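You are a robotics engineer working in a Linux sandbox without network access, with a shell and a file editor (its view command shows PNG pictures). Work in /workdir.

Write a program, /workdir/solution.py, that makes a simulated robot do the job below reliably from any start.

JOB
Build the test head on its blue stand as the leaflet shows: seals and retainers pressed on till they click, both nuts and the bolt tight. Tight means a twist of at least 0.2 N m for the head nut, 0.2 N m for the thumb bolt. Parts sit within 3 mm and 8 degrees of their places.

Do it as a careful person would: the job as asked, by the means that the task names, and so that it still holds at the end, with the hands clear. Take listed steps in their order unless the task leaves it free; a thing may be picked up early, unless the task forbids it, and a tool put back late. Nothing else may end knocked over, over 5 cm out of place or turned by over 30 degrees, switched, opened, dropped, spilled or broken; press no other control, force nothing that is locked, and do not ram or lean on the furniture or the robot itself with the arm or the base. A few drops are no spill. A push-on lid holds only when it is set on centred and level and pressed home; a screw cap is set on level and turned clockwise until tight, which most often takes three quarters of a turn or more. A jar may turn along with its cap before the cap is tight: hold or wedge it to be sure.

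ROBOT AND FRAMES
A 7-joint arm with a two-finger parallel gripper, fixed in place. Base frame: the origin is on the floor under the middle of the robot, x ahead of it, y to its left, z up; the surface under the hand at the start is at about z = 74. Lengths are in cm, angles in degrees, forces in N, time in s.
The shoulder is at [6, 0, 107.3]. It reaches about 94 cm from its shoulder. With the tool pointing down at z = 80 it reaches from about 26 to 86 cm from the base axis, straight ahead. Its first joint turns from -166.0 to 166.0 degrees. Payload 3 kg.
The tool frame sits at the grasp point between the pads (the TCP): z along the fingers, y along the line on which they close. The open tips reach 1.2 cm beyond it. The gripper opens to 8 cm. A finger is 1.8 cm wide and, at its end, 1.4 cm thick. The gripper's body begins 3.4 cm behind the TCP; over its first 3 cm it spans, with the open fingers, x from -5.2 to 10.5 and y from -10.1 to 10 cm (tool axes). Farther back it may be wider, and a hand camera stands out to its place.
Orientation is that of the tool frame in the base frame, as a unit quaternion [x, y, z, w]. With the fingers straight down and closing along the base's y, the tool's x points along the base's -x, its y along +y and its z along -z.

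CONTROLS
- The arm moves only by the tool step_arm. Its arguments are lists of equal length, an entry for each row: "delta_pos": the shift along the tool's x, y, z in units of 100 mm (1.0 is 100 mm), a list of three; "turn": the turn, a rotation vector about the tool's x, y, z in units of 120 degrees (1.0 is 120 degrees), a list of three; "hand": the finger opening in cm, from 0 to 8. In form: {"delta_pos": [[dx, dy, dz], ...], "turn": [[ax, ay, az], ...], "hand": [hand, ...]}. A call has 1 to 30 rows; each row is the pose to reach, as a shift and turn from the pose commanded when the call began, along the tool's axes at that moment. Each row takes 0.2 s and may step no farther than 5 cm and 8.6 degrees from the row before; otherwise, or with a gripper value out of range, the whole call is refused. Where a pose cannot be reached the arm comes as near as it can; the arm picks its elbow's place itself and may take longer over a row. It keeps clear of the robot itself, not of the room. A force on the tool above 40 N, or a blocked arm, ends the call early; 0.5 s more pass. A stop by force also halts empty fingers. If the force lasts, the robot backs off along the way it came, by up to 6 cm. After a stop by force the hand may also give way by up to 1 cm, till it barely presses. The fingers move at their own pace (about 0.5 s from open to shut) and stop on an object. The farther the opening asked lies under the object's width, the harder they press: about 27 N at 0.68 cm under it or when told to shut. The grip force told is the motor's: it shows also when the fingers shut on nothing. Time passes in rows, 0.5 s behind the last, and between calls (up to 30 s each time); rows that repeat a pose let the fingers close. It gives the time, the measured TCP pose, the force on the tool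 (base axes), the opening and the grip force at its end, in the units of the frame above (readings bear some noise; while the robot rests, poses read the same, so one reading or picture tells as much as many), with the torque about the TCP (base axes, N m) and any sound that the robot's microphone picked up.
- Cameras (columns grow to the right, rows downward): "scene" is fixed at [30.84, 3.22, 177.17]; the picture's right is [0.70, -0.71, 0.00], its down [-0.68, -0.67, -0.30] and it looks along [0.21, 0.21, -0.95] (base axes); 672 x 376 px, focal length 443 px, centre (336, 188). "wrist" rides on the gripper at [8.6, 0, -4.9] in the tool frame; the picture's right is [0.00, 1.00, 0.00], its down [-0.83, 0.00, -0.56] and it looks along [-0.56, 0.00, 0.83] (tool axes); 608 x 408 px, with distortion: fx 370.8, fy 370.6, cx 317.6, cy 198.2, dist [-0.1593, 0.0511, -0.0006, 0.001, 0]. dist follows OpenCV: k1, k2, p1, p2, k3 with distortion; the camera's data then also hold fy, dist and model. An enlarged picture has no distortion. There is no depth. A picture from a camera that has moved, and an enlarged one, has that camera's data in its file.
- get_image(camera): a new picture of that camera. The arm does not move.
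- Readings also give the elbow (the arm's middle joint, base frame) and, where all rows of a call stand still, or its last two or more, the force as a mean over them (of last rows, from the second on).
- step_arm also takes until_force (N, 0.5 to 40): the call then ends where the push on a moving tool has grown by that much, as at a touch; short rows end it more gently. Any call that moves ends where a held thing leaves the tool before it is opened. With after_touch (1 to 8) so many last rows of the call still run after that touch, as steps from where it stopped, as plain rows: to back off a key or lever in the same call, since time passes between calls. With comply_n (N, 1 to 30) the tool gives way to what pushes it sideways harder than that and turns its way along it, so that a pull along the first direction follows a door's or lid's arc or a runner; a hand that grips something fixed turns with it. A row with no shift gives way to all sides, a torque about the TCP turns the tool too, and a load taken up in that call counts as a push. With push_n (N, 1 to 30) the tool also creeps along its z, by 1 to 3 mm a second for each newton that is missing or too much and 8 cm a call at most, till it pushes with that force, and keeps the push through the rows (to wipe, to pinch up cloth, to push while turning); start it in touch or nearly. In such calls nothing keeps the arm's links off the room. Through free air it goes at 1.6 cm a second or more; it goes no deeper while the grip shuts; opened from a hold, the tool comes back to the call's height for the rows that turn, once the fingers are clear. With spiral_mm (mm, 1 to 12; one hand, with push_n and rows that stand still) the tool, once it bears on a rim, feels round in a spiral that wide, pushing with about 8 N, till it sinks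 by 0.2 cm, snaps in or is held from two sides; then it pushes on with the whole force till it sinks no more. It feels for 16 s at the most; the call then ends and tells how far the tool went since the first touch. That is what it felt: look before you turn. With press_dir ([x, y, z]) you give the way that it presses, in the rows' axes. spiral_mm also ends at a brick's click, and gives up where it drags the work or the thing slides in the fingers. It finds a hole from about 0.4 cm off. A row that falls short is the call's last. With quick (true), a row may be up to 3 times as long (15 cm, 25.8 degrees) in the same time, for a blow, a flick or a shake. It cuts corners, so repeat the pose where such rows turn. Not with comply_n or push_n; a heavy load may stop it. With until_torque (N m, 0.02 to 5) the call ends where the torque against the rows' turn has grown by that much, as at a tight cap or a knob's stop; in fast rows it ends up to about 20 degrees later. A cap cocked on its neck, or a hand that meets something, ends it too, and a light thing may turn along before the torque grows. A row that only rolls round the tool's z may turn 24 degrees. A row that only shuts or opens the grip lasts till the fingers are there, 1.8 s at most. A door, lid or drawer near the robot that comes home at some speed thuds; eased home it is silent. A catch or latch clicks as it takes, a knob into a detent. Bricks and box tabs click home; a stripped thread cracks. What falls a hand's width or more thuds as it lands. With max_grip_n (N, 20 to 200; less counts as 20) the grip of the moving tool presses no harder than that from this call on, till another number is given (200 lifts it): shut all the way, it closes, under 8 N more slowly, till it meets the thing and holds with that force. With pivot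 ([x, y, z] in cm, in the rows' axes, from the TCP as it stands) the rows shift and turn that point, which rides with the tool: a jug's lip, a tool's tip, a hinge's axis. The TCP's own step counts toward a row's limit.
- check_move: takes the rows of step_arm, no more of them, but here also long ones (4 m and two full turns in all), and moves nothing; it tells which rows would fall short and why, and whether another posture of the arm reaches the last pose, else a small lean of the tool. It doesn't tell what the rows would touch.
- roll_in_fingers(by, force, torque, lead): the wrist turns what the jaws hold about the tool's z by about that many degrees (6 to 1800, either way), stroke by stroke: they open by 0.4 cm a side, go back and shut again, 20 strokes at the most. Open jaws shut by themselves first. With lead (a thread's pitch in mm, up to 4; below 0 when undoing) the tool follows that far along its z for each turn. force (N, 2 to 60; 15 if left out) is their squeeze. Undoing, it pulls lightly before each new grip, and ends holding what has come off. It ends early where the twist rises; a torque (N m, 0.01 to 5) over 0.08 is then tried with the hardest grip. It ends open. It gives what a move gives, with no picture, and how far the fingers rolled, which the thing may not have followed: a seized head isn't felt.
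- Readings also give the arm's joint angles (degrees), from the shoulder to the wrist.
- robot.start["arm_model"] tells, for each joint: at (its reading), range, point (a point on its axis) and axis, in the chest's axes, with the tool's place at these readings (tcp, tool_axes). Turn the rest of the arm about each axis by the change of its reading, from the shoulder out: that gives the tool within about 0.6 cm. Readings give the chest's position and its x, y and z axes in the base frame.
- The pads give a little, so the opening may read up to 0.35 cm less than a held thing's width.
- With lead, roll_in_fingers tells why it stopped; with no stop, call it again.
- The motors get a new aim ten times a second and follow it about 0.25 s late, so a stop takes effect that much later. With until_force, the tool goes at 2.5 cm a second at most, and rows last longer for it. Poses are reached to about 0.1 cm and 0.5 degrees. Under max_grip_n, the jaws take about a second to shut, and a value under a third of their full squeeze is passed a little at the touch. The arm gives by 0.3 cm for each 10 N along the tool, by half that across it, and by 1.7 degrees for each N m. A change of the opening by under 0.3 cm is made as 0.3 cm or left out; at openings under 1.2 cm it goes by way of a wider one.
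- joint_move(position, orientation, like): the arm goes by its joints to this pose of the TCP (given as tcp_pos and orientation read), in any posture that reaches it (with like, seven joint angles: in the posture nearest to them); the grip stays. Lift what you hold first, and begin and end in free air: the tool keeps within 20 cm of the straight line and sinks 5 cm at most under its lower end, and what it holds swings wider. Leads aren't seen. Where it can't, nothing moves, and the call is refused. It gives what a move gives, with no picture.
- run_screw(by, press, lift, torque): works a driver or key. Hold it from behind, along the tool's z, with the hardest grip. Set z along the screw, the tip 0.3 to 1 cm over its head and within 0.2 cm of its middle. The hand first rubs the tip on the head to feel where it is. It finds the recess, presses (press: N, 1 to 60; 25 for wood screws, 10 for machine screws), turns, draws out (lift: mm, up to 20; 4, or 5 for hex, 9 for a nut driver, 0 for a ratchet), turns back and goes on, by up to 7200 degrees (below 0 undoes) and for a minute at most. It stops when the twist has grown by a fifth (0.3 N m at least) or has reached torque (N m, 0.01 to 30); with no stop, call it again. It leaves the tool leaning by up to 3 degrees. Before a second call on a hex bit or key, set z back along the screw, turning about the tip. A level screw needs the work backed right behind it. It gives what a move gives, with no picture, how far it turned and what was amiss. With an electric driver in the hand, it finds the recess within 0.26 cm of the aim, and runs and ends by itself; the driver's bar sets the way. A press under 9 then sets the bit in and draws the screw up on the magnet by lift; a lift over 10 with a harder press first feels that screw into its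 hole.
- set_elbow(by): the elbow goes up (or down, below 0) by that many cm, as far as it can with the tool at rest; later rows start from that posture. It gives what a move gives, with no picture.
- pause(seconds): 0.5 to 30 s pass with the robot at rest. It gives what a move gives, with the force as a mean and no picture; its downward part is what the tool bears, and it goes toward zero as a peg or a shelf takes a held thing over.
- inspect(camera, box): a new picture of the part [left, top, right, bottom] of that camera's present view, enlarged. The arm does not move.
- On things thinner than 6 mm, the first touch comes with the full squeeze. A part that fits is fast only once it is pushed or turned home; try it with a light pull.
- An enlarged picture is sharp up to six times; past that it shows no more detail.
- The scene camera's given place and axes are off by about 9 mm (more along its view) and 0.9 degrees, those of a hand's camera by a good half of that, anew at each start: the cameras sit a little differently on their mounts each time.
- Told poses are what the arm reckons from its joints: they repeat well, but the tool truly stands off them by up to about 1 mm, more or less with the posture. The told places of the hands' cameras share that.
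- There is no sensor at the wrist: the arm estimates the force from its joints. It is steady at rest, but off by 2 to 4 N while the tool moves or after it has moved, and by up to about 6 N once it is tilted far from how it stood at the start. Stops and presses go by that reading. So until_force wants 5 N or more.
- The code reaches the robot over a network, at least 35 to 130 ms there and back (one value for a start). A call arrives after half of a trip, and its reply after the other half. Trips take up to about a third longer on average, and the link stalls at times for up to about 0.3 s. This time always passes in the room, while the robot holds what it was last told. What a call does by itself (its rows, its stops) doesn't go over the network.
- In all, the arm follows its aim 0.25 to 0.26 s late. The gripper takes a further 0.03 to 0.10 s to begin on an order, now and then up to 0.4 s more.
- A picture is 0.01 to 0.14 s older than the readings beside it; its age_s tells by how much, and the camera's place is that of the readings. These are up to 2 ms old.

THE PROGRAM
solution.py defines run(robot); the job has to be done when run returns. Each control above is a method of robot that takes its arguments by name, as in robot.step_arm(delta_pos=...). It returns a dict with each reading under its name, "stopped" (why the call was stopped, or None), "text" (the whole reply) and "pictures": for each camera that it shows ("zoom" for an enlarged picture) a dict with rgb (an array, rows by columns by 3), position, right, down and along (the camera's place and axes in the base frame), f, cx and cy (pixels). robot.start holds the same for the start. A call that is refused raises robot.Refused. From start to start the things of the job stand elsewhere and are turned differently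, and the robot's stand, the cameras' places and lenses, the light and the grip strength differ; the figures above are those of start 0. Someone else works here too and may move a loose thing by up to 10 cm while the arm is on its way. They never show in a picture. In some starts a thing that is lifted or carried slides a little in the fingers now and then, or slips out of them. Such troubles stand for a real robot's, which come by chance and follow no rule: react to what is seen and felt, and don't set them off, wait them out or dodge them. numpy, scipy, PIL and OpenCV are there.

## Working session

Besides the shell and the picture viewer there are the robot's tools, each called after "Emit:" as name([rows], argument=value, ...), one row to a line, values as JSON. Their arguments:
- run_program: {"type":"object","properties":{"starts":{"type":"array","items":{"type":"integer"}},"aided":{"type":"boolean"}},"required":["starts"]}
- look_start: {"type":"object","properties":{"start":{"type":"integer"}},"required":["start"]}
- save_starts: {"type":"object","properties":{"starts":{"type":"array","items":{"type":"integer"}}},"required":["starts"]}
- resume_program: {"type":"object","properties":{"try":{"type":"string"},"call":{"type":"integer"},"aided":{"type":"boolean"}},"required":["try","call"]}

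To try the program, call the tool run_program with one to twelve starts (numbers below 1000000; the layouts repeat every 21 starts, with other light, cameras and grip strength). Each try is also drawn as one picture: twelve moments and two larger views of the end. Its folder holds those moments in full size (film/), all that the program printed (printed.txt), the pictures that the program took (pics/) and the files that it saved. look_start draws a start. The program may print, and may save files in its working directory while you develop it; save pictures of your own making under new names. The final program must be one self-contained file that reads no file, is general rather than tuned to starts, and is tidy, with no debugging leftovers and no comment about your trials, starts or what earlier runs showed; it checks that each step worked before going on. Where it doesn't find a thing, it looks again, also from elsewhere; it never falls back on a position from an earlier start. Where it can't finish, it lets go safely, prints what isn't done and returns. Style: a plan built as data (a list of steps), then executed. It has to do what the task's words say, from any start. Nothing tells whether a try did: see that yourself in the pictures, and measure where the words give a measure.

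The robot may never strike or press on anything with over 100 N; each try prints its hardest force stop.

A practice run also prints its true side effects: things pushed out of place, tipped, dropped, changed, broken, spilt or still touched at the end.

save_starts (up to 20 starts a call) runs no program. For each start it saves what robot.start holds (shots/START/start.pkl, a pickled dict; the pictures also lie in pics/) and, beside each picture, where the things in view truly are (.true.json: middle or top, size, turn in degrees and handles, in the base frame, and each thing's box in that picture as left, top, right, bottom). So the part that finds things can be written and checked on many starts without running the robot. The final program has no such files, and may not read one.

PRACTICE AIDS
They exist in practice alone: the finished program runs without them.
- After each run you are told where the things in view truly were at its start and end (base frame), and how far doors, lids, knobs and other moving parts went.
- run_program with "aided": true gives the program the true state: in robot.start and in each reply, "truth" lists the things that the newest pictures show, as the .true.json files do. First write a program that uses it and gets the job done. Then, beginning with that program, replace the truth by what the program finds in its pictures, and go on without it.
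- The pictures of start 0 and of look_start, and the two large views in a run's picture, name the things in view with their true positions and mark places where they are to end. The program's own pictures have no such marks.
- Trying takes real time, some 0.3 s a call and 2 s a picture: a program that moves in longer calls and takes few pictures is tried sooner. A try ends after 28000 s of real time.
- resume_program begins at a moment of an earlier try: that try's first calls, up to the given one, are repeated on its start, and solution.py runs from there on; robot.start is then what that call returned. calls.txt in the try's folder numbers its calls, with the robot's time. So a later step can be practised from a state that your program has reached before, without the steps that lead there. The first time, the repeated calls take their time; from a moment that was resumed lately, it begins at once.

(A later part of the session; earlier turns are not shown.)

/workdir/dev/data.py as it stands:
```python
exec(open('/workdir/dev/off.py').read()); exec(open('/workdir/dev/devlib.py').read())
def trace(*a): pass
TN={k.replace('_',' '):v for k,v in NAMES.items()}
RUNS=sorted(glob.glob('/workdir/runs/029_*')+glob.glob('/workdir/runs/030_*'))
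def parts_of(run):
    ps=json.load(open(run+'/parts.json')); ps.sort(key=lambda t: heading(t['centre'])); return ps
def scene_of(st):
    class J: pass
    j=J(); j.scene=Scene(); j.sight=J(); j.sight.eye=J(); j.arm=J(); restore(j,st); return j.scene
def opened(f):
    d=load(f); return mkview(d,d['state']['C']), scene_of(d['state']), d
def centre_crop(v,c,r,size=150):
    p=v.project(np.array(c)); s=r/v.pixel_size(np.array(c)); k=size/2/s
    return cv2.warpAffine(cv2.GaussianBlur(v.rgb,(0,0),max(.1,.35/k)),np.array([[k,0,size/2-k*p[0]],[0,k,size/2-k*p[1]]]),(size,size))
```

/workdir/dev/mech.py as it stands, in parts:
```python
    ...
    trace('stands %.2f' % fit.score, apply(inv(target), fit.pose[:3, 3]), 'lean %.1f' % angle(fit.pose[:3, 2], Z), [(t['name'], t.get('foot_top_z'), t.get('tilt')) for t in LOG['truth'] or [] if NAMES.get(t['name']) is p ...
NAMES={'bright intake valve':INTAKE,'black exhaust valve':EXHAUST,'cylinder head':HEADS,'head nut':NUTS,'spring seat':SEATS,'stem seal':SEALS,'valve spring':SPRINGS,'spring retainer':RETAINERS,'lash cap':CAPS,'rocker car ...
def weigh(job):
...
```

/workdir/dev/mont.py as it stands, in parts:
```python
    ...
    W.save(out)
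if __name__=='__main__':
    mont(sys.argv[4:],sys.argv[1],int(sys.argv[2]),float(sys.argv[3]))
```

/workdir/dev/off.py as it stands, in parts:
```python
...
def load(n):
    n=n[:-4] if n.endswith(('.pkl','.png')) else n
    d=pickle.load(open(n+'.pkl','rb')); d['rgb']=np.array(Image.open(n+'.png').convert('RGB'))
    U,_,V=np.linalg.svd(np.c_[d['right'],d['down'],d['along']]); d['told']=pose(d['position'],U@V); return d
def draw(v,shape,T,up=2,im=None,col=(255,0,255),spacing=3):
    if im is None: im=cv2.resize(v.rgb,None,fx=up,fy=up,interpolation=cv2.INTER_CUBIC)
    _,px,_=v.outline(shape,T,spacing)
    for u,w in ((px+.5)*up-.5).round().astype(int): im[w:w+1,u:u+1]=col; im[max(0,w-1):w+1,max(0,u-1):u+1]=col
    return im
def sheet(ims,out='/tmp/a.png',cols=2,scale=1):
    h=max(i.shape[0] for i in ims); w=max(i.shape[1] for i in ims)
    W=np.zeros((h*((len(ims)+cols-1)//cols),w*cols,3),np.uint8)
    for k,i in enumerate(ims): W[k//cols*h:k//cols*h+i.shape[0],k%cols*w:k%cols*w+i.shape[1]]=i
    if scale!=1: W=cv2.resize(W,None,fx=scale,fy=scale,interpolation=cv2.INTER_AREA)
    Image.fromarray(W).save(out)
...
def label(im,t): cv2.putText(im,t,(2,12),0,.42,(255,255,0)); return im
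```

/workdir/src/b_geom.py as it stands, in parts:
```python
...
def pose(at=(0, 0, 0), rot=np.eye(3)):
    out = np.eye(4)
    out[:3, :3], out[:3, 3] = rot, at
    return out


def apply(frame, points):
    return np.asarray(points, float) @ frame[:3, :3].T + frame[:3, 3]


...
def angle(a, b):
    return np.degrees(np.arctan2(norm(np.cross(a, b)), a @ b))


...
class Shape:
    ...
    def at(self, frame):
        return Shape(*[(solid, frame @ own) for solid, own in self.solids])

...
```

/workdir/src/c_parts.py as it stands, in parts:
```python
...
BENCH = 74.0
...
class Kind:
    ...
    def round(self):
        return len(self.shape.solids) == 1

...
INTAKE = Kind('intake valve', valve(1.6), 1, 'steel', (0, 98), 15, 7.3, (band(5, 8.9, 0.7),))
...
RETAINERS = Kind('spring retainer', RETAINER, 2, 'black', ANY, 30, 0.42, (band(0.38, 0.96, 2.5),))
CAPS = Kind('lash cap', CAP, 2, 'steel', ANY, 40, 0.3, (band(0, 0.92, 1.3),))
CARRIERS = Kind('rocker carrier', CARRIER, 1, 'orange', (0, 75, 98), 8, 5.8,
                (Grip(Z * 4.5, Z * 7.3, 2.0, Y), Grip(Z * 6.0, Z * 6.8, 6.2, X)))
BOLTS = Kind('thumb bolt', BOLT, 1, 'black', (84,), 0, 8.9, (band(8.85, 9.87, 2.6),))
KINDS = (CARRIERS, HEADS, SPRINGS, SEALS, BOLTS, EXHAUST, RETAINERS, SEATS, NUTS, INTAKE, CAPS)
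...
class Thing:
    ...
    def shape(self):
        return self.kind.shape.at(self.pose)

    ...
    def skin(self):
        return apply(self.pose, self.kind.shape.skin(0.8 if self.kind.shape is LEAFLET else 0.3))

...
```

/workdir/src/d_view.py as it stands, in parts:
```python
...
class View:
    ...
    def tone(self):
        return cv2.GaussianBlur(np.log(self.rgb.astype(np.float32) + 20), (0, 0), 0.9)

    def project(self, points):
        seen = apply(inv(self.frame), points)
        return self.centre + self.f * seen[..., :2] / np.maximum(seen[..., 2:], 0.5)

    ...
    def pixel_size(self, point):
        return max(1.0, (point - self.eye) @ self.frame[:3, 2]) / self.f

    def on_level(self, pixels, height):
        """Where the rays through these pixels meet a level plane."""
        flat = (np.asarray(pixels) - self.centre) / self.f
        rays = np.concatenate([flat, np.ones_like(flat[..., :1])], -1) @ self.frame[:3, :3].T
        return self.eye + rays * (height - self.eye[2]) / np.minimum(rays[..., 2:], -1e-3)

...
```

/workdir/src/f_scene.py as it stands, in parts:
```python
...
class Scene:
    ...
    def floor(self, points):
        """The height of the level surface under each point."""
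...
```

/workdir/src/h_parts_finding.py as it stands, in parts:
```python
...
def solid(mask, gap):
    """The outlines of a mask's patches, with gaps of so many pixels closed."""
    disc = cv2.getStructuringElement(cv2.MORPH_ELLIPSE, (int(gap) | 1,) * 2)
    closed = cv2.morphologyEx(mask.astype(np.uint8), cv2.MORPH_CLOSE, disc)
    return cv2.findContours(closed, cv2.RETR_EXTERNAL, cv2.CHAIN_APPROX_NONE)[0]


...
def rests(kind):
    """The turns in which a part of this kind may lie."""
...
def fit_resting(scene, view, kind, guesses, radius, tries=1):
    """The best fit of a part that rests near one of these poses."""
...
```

View /tmp/a.png

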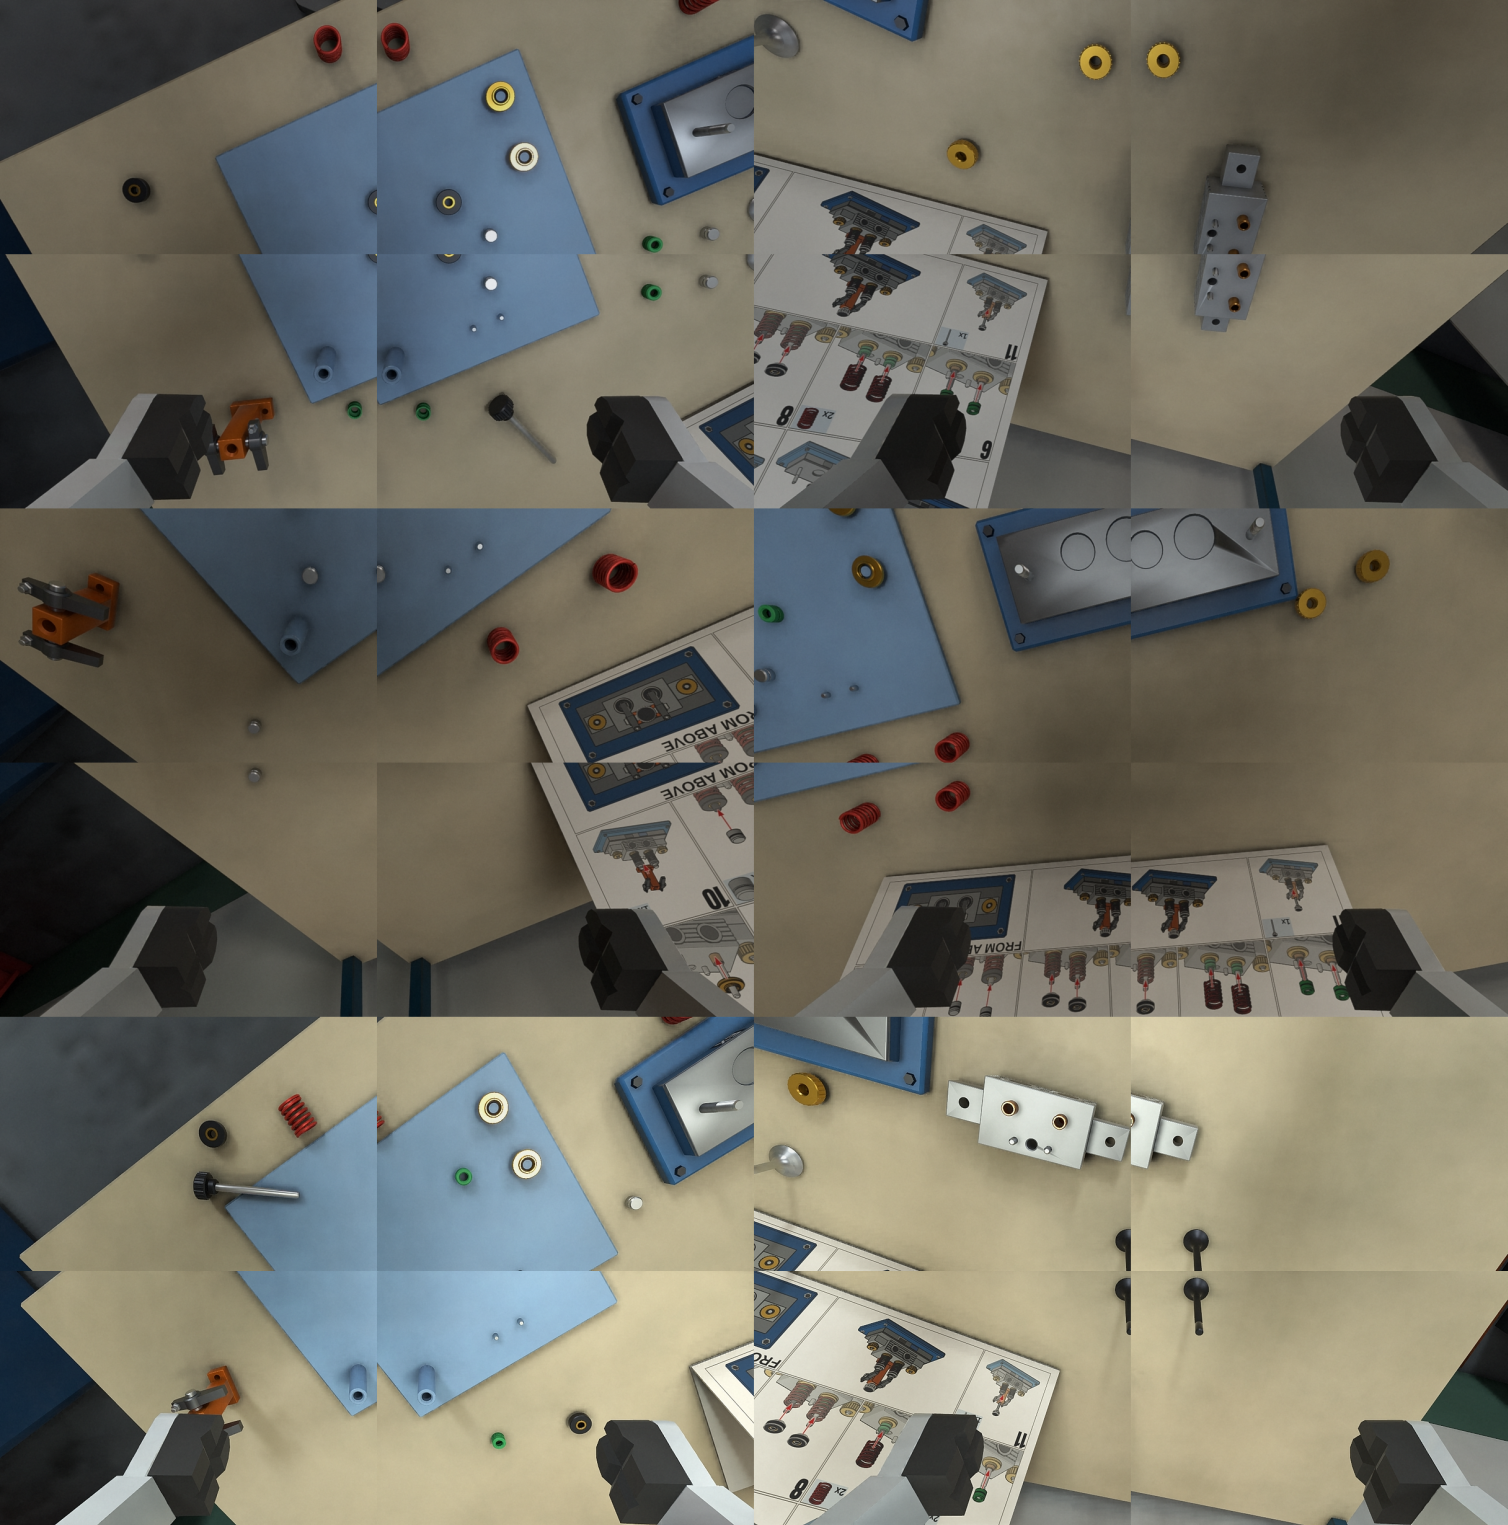

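```bash
cd /workdir; cat > dev/feat.py <<'E'
exec(open('/workdir/dev/data.py').read())
from multiprocessing import Pool
cv2.setNumThreads(1)
def coarse(v,point,size=.02):
    k=v.pixel_size(point)/size
    if k>.9: return v
    rgb=cv2.resize(v.rgb,None,fx=k,fy=k,interpolation=cv2.INTER_AREA)
    return replace(v,rgb=rgb,f=v.f*k,centre=(v.centre+.5)*k-.5)
def pieces(shape):
    for s,own in shape.solids:
        if isinstance(s,Hull): yield apply(own,s.corners)
        else:
            t=np.arange(24)*np.pi/12; c=np.c_[np.cos(t),np.sin(t),0*t]
            for r0,z0,r1,z1 in s.spans: yield apply(own,np.r_[c*r0+Z*z0,c*r1+Z*z1])
def silhouette(v,shape):
    m=np.zeros(v.tone.shape[:2],np.uint8)
    for p in pieces(shape): cv2.fillConvexPoly(m,cv2.convexHull((v.project(p)*8).round().clip(-1e5,1e5).astype(np.int32)),1,shift=3)
    return m>0
def hues_of(run):
    bench,board=[],[]
    for f in sorted(glob.glob(run+'/*_wide.png')):
        v,sc,d=opened(f); r,c=np.indices(v.tone.shape[:2])[:,:280:4,::4]
        g=v.on_level(np.stack([c,r],-1),BENCH+.8); on=(abs(apply(inv(sc.board.pose),g)[...,:2])<(11,10)).all(-1)
        board.append(-np.diff(v.tone[:280:4,::4][on],axis=1))
    return sc.hue,np.median(np.concatenate(board),0)
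def disc(r): return cv2.getStructuringElement(cv2.MORPH_ELLIPSE,(2*max(1,round(r))+1,)*2)
def foreground(v,hues,size):
    rgb=cv2.GaussianBlur(v.rgb.astype(np.float32),(0,0),max(.7,.03/size)); tone=np.log(rgb+20); hue=-np.diff(tone,axis=2)
    # hue shrinks in the dark, as the tone has an offset
    pure=-np.diff(np.log(rgb+4),axis=2)
    return pure,tone
if __name__=='__main__':
    for run in RUNS:
        out=[]
        for f in sorted(glob.glob(run+'/*_wide.png'))+sorted(glob.glob(run+'/*_hover*.png')):
            v,sc,d=opened(f); r,c=np.indices(v.tone.shape[:2])[:,:280:4,::4]; px=np.stack([c,r],-1)
            g=v.on_level(px,BENCH+.8); b=abs(apply(inv(sc.board.pose),g)[...,:2]); on=(b<(11,10)).all(-1)
            s=apply(inv(sc.stand.pose),g); off=(b>(14,13)).any(-1)&(abs(s[...,0])<40)&(s[...,1]>-12)&(s[...,1]<18)&((abs(s[...,0])>14)|(abs(s[...,1])>9))
            rgb=cv2.GaussianBlur(v.rgb.astype(np.float32),(0,0),1.5)[:280:4,::4]
            for k,m in enumerate((off,on)):
                if m.sum()>800: out.append((k,*np.median(-np.diff(np.log(rgb[m]+2),axis=1),0),*np.median(-np.diff(np.log(rgb[m]+20),axis=1),0),np.median(rgb[m][:,1])))
        out=np.array(out)
        print(run[-2:],*[f'{np.median(out[out[:,0]==k,1:],0)} sd {np.subtract(*np.percentile(out[out[:,0]==k,1:],[95,5],0))/2}' for k in (0,1)])
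E
python3 dev/feat.py
```

```text
21 [  0.05   0.17   0.05   0.15 158.21] sd [ 0.01  0.02  0.01  0.01 44.53] [ -0.21  -0.17  -0.18  -0.15 113.92] sd [ 0.02  0.01  0.02  0.01 47.53]
22 [  0.08   0.2    0.07   0.17 124.09] sd [ 0.02  0.03  0.02  0.02 35.03] [ -0.19  -0.16  -0.16  -0.14 109.35] sd [ 0.02  0.01  0.02  0.01 16.33]
23 [  0.08   0.19   0.07   0.16 117.14] sd [ 0.03  0.04  0.02  0.02 35.77] [-0.19 -0.15 -0.15 -0.12 80.08] sd [ 0.02  0.02  0.03  0.02 23.06]
24 [  0.02   0.13   0.02   0.11 103.05] sd [ 0.01  0.01  0.01  0.01 26.73] [ -0.26  -0.24  -0.22  -0.2  106.82] sd [ 0.01  0.    0.02  0.01 16.21]
25 [  0.13   0.19   0.11   0.17 125.99] sd [ 0.03  0.03  0.02  0.02 40.18] [ -0.14  -0.16  -0.12  -0.14 122.22] sd [ 0.02  0.01  0.02  0.01 20.19]
26 [  0.08   0.2    0.07   0.17 107.37] sd [ 0.02  0.02  0.02  0.01 29.54] [-0.19 -0.15 -0.15 -0.12 76.7 ] sd [ 0.02  0.02  0.02  0.02 22.3 ]
27 [  0.07   0.19   0.06   0.17 112.  ] sd [ 0.01  0.02  0.01  0.01 33.05] [ -0.2   -0.17  -0.17  -0.14 106.35] sd [ 0.02  0.01  0.02  0.01 18.09]
28 [ 0.13  0.22  0.11  0.19 90.63] sd [ 0.02  0.02  0.01  0.01 38.21] [-0.15 -0.14 -0.12 -0.12 93.65] sd [ 0.02  0.01  0.02  0.01 32.15]
31 [ 0.11  0.26  0.09  0.21 98.31] sd [ 0.03  0.04  0.02  0.03 31.67] [ -0.17  -0.11  -0.14  -0.09 101.23] sd [ 0.02  0.02  0.02  0.02 21.77]
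33 [ 0.05  0.16  0.05  0.14 97.79] sd [ 0.02  0.03  0.01  0.02 32.28] [ -0.22  -0.2   -0.18  -0.17 101.33] sd [ 0.02  0.01  0.02  0.01 18.2 ]
34 [  0.04   0.16   0.04   0.14 133.7 ] sd [ 0.01  0.01  0.01  0.01 32.64] [ -0.23  -0.19  -0.2   -0.17 130.84] sd [ 0.01  0.    0.01  0.   20.55]
35 [  0.03   0.18   0.03   0.15 100.35] sd [ 0.01  0.02  0.01  0.01 23.95] [-0.24 -0.18 -0.2  -0.15 85.21] sd [ 0.01  0.02  0.02  0.02 15.04]
36 [  0.04   0.14   0.04   0.12 104.37] sd [ 0.01  0.01  0.01  0.01 32.37] [-0.23 -0.22 -0.19 -0.19 85.15] sd [ 0.02  0.01  0.02  0.01 22.7 ]
37 [ -0.03   0.12  -0.03   0.1  112.36] sd [ 0.01  0.01  0.01  0.01 33.24] [-0.32 -0.25 -0.27 -0.22 97.45] sd [ 0.02  0.01  0.01  0.01 19.1 ]
38 [  0.08   0.18   0.07   0.15 100.66] sd [ 0.02  0.03  0.01  0.02 30.06] [ -0.19  -0.18  -0.16  -0.15 101.42] sd [ 0.02  0.02  0.02  0.02 17.26]
40 [  0.05   0.21   0.05   0.19 146.08] sd [ 0.01  0.01  0.01  0.01 36.37] [ -0.22  -0.13  -0.19  -0.12 147.29] sd [ 0.01  0.    0.01  0.   13.16]
```

```bash
cd /workdir; cat > dev/feat.py <<'E'
exec(open('/workdir/dev/data.py').read())
from multiprocessing import Pool
cv2.setNumThreads(1)
def coarse(v,point,size=.02):
    k=v.pixel_size(point)/size
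    if k>.9: return v
    rgb=cv2.resize(v.rgb,None,fx=k,fy=k,interpolation=cv2.INTER_AREA)
    return replace(v,rgb=rgb,f=v.f*k,centre=(v.centre+.5)*k-.5)
def pieces(shape):
    for s,own in shape.solids:
        if isinstance(s,Hull): yield apply(own,s.corners)
        else:
            t=np.arange(24)*np.pi/12; c=np.c_[np.cos(t),np.sin(t),0*t]
            for r0,z0,r1,z1 in s.spans: yield apply(own,np.r_[c*r0+Z*z0,c*r1+Z*z1])
def silhouette(v,shape):
    m=np.zeros(v.tone.shape[:2],np.uint8)
    for p in pieces(shape): cv2.fillConvexPoly(m,cv2.convexHull((v.project(p)*8).round().clip(-1e5,1e5).astype(np.int32)),1,shift=3)
    return m>0
def chroma(v,size):
    return -np.diff(np.log(cv2.GaussianBlur(v.rgb.astype(np.float32),(0,0),max(1.,.04/size))+4),axis=2)
def bench_hue(run):
    v,sc,d=opened(sorted(glob.glob(run+'/*_setup.png'))[1]); sc=scene_of(load(sorted(glob.glob(run+'/*_wide.png'))[0])['state'])
    rows, columns = np.indices(v.tone.shape[:2]); c=chroma(v,.1)
    near = norm(v.on_level(np.stack([columns, rows], -1), BENCH) - sc.stand.pose[:3, 3], axis=2) < 20
    return np.median(c[near&(c.sum(2)>0)],0)
def disc(r): return cv2.getStructuringElement(cv2.MORPH_ELLIPSE,(2*max(1,round(r))+1,)*2)
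def foreground(v,hue,size):
    c=chroma(v,size)-hue
    plain=np.minimum(norm(c,axis=2),norm(c-(-.27,-.35),axis=2))<.08
    light=v.tone[...,1]; w=plain.astype(np.float32); k=int(4/size)|1
    usual=cv2.blur(light*w,(k,k))/(cv2.blur(w,(k,k))+1e-6)
    return ~plain|(light>usual+.3)|(light<usual-.75)
if __name__=='__main__':
    ims=[]
    for run in RUNS[::2]:
        hue=bench_hue(run)
        for k,t in enumerate(parts_of(run)):
            if t['name'] in ('lash cap','bright intake valve','thumb bolt'):
                for f in glob.glob(run+'/*_close%02d.png'%k)+glob.glob(run+'/*_hover%02d.png'%k)[:t['name']=='lash cap']:
                    v,sc,d=opened(f); c=np.array(t['centre']); v=coarse(v,c); m=foreground(v,hue,v.pixel_size(c))
                    r=max(t['size'])*.55+.7
                    a=centre_crop(v,c,r,110); b=centre_crop(replace(v,rgb=np.repeat(m[...,None],3,2).astype(np.uint8)*255),c,r,110)
                    ims.append(np.hstack([a,b]))
    sheet(ims,cols=7)
E
python3 dev/feat.py
```

```text
(no output)
```

View /tmp/a.png

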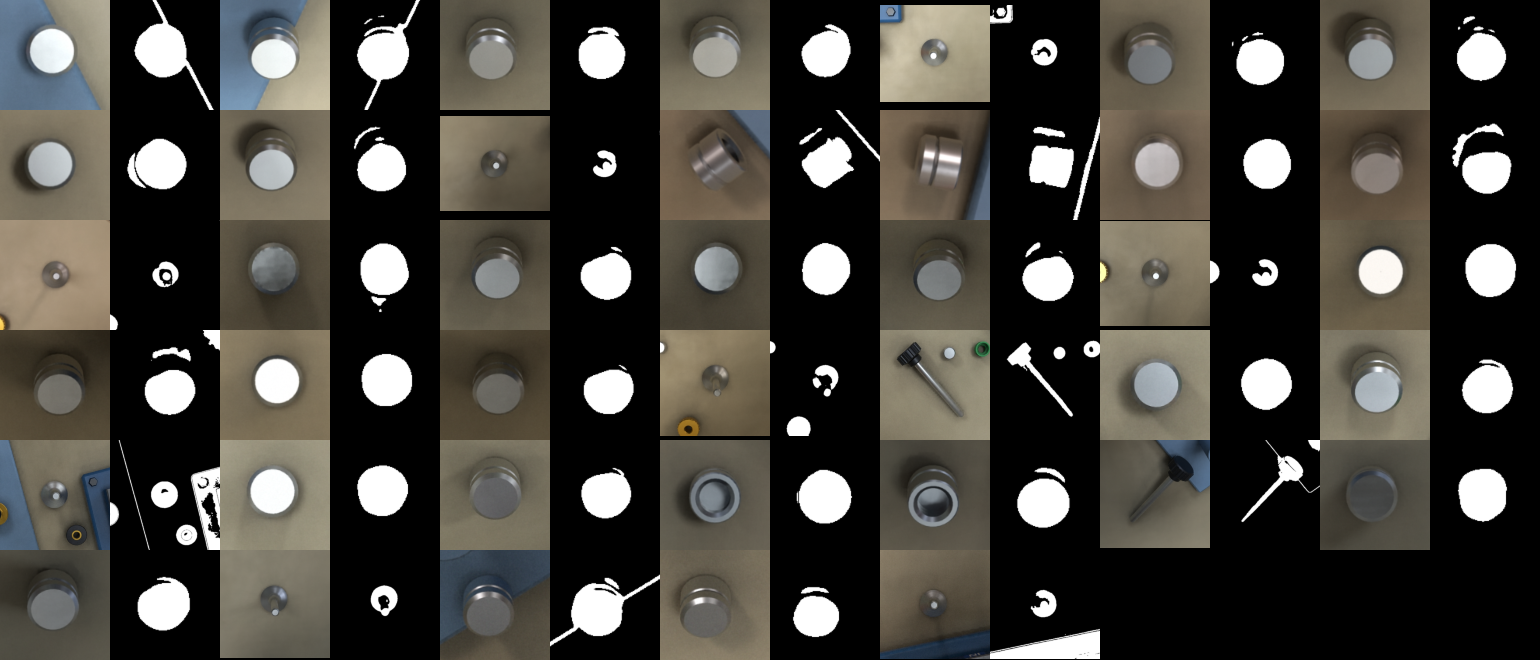

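```bash
cd /workdir; cat > dev/feat2.py <<'E'
exec(open('/workdir/dev/feat.py').read().split("if __name__")[0])
def filled(m,size):
    m=cv2.morphologyEx(m.astype(np.uint8),cv2.MORPH_OPEN,disc(.1/size))
    return cv2.drawContours(np.zeros_like(m),solid(m,.25/size),-1,1,-1)>0
def hyps(sc,v,kind,point):
    guesses = []
    for turn in rests(kind):
        height = -((kind.shape.skin() - kind.middle) @ turn[2]).min()
        middle = v.on_level(v.project(point), sc.floor(point[None])[0] + height)
        guesses.append(pose(middle - turn @ kind.middle, turn))
    groups = [[g for g in guesses if abs(angle(g[:3, 2], Z) - lean) < 1] for lean in kind.leans]
    return [fit_resting(sc, v, kind, group, 0.25 + 0.5 * kind.size, 1 + (len(group) > 1)) for group in groups]
def work(run):
    hue=bench_hue(run); out=[]; rng=np.random.default_rng(0)
    for k,t in enumerate(parts_of(run)):
        true=TN[t['name']]
        for f in glob.glob(run+'/*_close%02d.png'%k)+glob.glob(run+'/*_hover%02d.png'%k):
            v,sc,d=opened(f); c=np.array(t['centre']); v=coarse(v,c); size=v.pixel_size(c)
            raw=foreground(v,hue,size); fg=filled(raw,size); ch=chroma(v,size)-hue
            p=c+np.r_[rng.normal(0,.2,2),0]
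            for kind in (KINDS if true.size<4 and k%3==0 else [q for q in KINDS if q.size<4] if true.size<4 else [true,INTAKE,BOLTS,RETAINERS,CAPS]):
                t0=time.time()
                for fit in hyps(sc,v,kind,p):
                    if not hasattr(fit,'parts'): continue
                    s=silhouette(v,kind.shape.at(fit.pose)); 
                    if s.sum()<50: continue
                    band=(cv2.dilate(s.astype(np.uint8),disc(.45/size))>0)&~s
                    m=s&raw
                    col=np.median(ch[m],0) if m.sum()>10 else np.zeros(2); li=np.median(v.tone[...,1][s])-np.median(v.tone[...,1][band])
                    th=Thing(kind,fit.pose)
                    out.append(dict(f=f,true=true.name,tilt=t['tilt'],kind=kind.name,lean=th.lean,err=th.middle-c,p=fit.parts[0],r=fit.parts[1],inn=fg[s].mean(),out=fg[band].mean(),col=col,li=li,dt=time.time()-t0,pose=fit.pose))
    return out
if __name__=='__main__':
    with Pool(2) as P: res=sum(P.map(work,RUNS,1),[])
    pickle.dump(res,open('/tmp/feat.pk','wb')); print(len(res))
E
export OMP_NUM_THREADS=1 OPENBLAS_NUM_THREADS=1; time python3 dev/feat2.py 2>&1 | tail -5
```

```text
numpy/_core/_methods.py:144: RuntimeWarning: invalid value encountered in scalar divide
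  ret = ret.dtype.type(ret / rcount)
numpy/_core/_methods.py:136: RuntimeWarning: invalid value encountered in divide
  ret = um.true_divide(
18105
real	9m19.552s
user	18m19.202s
sys	0m1.040s
```

```bash
cd /workdir; ls -la /tmp/feat.pk; cat > dev/an1.py <<'E'
import pickle, numpy as np, collections
np.set_printoptions(precision=2,suppress=True,linewidth=170)
R=pickle.load(open('/tmp/feat.pk','rb'))
for r in R:
    lean=min(r['lean'],180-r['lean']) if r['kind']=='valve spring' else r['lean']
    r['ok']=r['kind']==r['true'] and abs(lean-r['tilt'])<15 and np.linalg.norm(r['err'])<.45
V=collections.defaultdict(list)
for r in R: V[r['f']].append(r)
def report(score,show=6):
    by=collections.defaultdict(list); bad=[]
    for f,rs in V.items():
        ok=[r for r in rs if r['ok']]; no=[r for r in rs if not r['ok']]
        if not rs: continue
        a=max(map(score,ok),default=0); w=max(no,key=score,default=None); b=score(w) if w else 0
        by[rs[0]['true']].append((a,b))
        if a-b<.03: bad.append((a-b,f[-26:],rs[0]['true'],rs[0]['tilt'],'%.2f'%a,w and (w['kind'],'%.0f'%w['lean'],'%.2f'%b,w['err'])))
    for k,x in by.items():
        x=np.array(x); print('%-20s'%k,len(x),'true',np.percentile(x[:,0],[0,5,50]),'wrong',np.percentile(x[:,1],[50,95,100]),'margin',np.percentile(x[:,0]-x[:,1],[0,5,50]),(x[:,0]<=x[:,1]).sum())
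    for b in sorted(bad,key=lambda b:b[0])[:show]: print(*b[1:])
if __name__=='__main__':
    report(lambda r:np.sqrt(r['p']*r['r']),0)
    print(); report(lambda r:np.sqrt(r['p']*r['r'])*np.sqrt(r['inn']*(1-np.nan_to_num(r['out']))),25)
    for k in sorted({r['true'] for r in R}):
        x=np.array([[*r['col'],r['li'],r['p'],r['r'],r['inn'],r['out']] for r in R if r['ok'] and r['true']==k])
        if len(x): print('%-20s'%k,np.nanpercentile(x,2,0),np.nanpercentile(x,98,0))
E
python3 dev/an1.py
```

```text
-rw-r--r-- 1 agent agent 8266888 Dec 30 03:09 /tmp/feat.pk
stem seal            62 true [0.59 0.66 0.82] wrong [0.61 0.7  0.72] margin [0.06 0.09 0.2 ] 0
spring retainer      59 true [0.   0.68 0.81] wrong [0.59 0.65 0.67] margin [-0.46  0.14  0.22] 1
valve spring         60 true [0.36 0.48 0.69] wrong [0.47 0.55 0.62] margin [-0.09  0.01  0.21] 3
spring seat          64 true [0.65 0.72 0.78] wrong [0.67 0.71 0.72] margin [0.06 0.08 0.11] 0
lash cap             61 true [0.45 0.56 0.74] wrong [0.58 0.64 0.69] margin [-0.08  0.09  0.16] 1
rocker carrier       30 true [0.   0.21 0.6 ] wrong [0.46 0.51 0.52] margin [-0.44 -0.22  0.14] 2
exhaust valve        32 true [0.49 0.51 0.63] wrong [0.54 0.61 0.62] margin [-0.05 -0.    0.09] 2
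head nut             64 true [0.   0.58 0.73] wrong [0.49 0.68 0.71] margin [-0.6   0.14  0.23] 3
intake valve         30 true [0.   0.5  0.58] wrong [0.48 0.62 0.64] margin [-0.47 -0.05  0.08] 9
cylinder head        30 true [0.52 0.57 0.67] wrong [0.55 0.73 0.76] margin [-0.15 -0.11  0.15] 6
thumb bolt           8 true [0.45 0.45 0.49] wrong [0.43 0.49 0.5 ] margin [-0.02 -0.01  0.05] 1

stem seal            62 true [0.   0.46 0.77] wrong [0.58 0.66 0.68] margin [0.   0.06 0.19] 3
spring retainer      59 true [0.   0.   0.76] wrong [0.55 0.64 0.65] margin [-0.34  0.    0.22] 4
valve spring         60 true [0.  0.  0.6] wrong [0.39 0.49 0.51] margin [0.   0.   0.19] 4
spring seat          64 true [0.   0.1  0.76] wrong [0.55 0.66 0.67] margin [0.   0.01 0.14] 4
lash cap             61 true [0.   0.   0.63] wrong [0.5  0.58 0.61] margin [-0.    0.    0.12] 5
rocker carrier       30 true [0.   0.   0.53] wrong [0.21 0.32 0.37] margin [-0.37 -0.2   0.34] 3
exhaust valve        32 true [0.   0.24 0.56] wrong [0.44 0.52 0.6 ] margin [-0.03  0.    0.12] 3
head nut             64 true [0.   0.   0.68] wrong [0.44 0.63 0.66] margin [-0.49  0.    0.22] 7
intake valve         30 true [0.   0.   0.41] wrong [0.28 0.43 0.54] margin [-0.31 -0.06  0.11] 5
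cylinder head        30 true [0.   0.22 0.64] wrong [0.2  0.25 0.28] margin [0.   0.14 0.44] 2
thumb bolt           8 true [0.34 0.36 0.41] wrong [0.29 0.32 0.32] margin [0.05 0.06 0.14] 0
30_start35/066_close09.png head nut 0 0.00 ('head nut', '19', '0.49', array([-0.05, -0.01,  0.23]))
30_start26/076_hover12.png head nut 0 0.00 ('head nut', '0', '0.44', array([ 0.16, -0.64,  0.85]))
30_start35/067_hover09.png head nut 0 0.00 ('head nut', '0', '0.42', array([ 0.1 , -0.51,  0.86]))
30_start37/057_close06.png rocker carrier 70 0.00 ('rocker carrier', '75', '0.37', array([-0.44, -0.23,  1.59]))
30_start37/058_hover06.png rocker carrier 70 0.00 ('rocker carrier', '76', '0.37', array([-0.19, -0.38,  1.45]))
30_start36/056_hover05.png spring retainer 53 0.00 ('stem seal', '115', '0.34', array([-0.05, -0.91,  0.7 ]))
30_start34/070_close10.png intake valve 0 0.00 ('spring retainer', '148', '0.31', array([-0.14,  0.37, -3.42]))
30_start40/043_hover00.png spring retainer 0 0.00 ('cylinder head', '0', '0.20', array([ 0.77, -1.96,  1.9 ]))
30_start34/071_hover10.png intake valve 0 0.43 ('spring retainer', '119', '0.54', array([ 2.56,  3.89, -3.17]))
30_start38/081_hover14.png exhaust valve 0 0.44 ('lash cap', '90', '0.46', array([-1.19,  3.75, -3.84]))
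30_start33/071_hover10.png intake valve 0 0.46 ('lash cap', '92', '0.46', array([-0.63,  3.56, -3.83]))
30_start36/040_close00.png lash cap 180 0.48 ('stem seal', '180', '0.48', array([ 0.05, -0.02,  0.03]))
30_start40/042_close00.png spring retainer 0 0.00 ('rocker carrier', '0', '0.00', array([-0.04, -0.59,  3.26]))
30_start40/045_close01.png rocker carrier 0 0.00 ('rocker carrier', '74', '0.00', array([ 0.63,  0.29, -0.58]))
30_start40/047_close02.png valve spring 90 0.00 ('valve spring', '0', '0.00', array([0.74, 0.88, 0.41]))
30_start40/048_hover02.png valve spring 90 0.00 ('valve spring', '0', '0.00', array([-0.18, -0.29,  0.4 ]))
30_start40/050_close03.png stem seal 0 0.00 ('rocker carrier', '0', '0.00', array([-0.4 ,  0.31,  3.26]))
30_start40/051_hover03.png stem seal 0 0.00 ('rocker carrier', '0', '0.00', array([-1.01, -1.57,  3.26]))
30_start40/053_close04.png spring seat 0 0.00 ('valve spring', '0', '0.00', array([-0.1 , -0.12,  1.33]))
30_start40/054_hover04.png spring seat 0 0.00 ('valve spring', '0', '0.00', array([-0.22, -0.71,  1.3 ]))
30_start40/056_close05.png stem seal 0 0.00 ('valve spring', '0', '0.00', array([0.63, 0.2 , 1.12]))
30_start40/058_close06.png spring seat 0 0.00 ('rocker carrier', '0', '0.00', array([-0.05, -0.75,  3.44]))
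30_start40/059_hover06.png spring seat 0 0.00 ('rocker carrier', '0', '0.00', array([-0.29, -1.25,  3.44]))
30_start40/061_close07.png spring retainer 0 0.00 ('valve spring', '0', '0.00', array([-0.13, -0.09,  1.11]))
30_start40/063_close08.png lash cap 0 0.00 ('valve spring', '0', '0.00', array([-0.11,  0.71,  1.12]))
cylinder head        [-0.1  -0.2  -0.05  0.56  0.47  0.88  0.  ] [-0.07 -0.17  0.46  0.77  0.81  1.    1.  ]
exhaust valve        [-0.1  -0.19 -1.19  0.65  0.31  0.61  0.  ] [-0.   -0.07 -0.89  0.93  0.63  1.    1.  ]
head nut             [-0.03  0.37 -0.43  0.66  0.45  0.98  0.08] [0.24 1.02 0.73 0.94 0.86 1.   1.  ]
intake valve         [-0.09 -0.19 -0.3   0.55  0.38  0.37  0.  ] [-0.03 -0.1  -0.02  0.73  0.62  1.    1.  ]
lash cap             [-0.11 -0.22 -0.1   0.39  0.52  0.54  0.  ] [-0.04 -0.11  0.96  0.94  0.85  1.    1.  ]
rocker carrier       [-0.09 -0.18 -0.77  0.63  0.36  0.86  0.04] [ 0.47  0.3  -0.09  0.75  0.62  0.99  0.71]
spring retainer      [-0.13 -0.26 -0.97  0.72  0.51  0.86  0.  ] [-0.02 -0.08 -0.31  0.94  0.85  1.    1.  ]
spring seat          [0.08 0.64 0.11 0.48 0.68 0.96 0.  ] [0.19 0.86 0.39 0.79 0.83 1.   1.  ]
stem seal            [-0.95  0.28 -0.49  0.47  0.57  1.    0.08] [-0.65  0.4   0.09  0.96  0.91  1.    1.  ]
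thumb bolt           [-0.09 -0.18 -0.57  0.54  0.34  0.65  0.  ] [-0.05 -0.13  0.01  0.7   0.47  0.85  0.26]
valve spring         [ 0.69 -0.11 -1.25  0.33  0.34  0.88  0.06] [ 1.15  0.07 -0.49  0.89  0.87  1.    1.  ]
```

```bash
cd /workdir; cat > dev/show.py <<'E'
exec(open('/workdir/dev/feat.py').read().split("if __name__")[0]); exec(open('/workdir/dev/an1.py').read().split("if __name__")[0])
KN={k.name:k for k in KINDS}
ims=[]
for key in sys.argv[1:]:
    f=[f for f in V if key in f][0]; v,sc,d=opened(f); rs=[r for r in V[f] if r['kind']==r['true']]
    r=max(rs,key=lambda r:r['p']*r['r']); ims.append(label(draw(v,KN[r['kind']].shape,r['pose'],1,spacing=5),'%s %.0f p%.2f r%.2f'%(key,r['lean'],r['p'],r['r'])))
sheet(ims,cols=3,scale=.85)
E
python3 dev/show.py start35/066 start26/076 start37/057 start37/058 start36/056 start34/070 start34/071 start38/081 start33/071; python3 - <<'E'
import pickle,glob
for f in sorted(glob.glob('/workdir/runs/030_start40/*_wide.pkl'))[:1]:
    for t in pickle.load(open(f,'rb'))['truth']:
        if 'bolt' in t['name']: print(t)
import json
print([t for t in json.load(open('/workdir/runs/030_start26/parts.json')) if 'bolt' in t['name']])
E
```

```text
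[{'name': 'thumb bolt', 'centre': [58.6, -4.0, 74.8], 'size': [2.6, 2.6, 9.9], 'yaw': -41.0, 'tilt': 83, 'foot_top_z': [72.6, 77.0]}]
```

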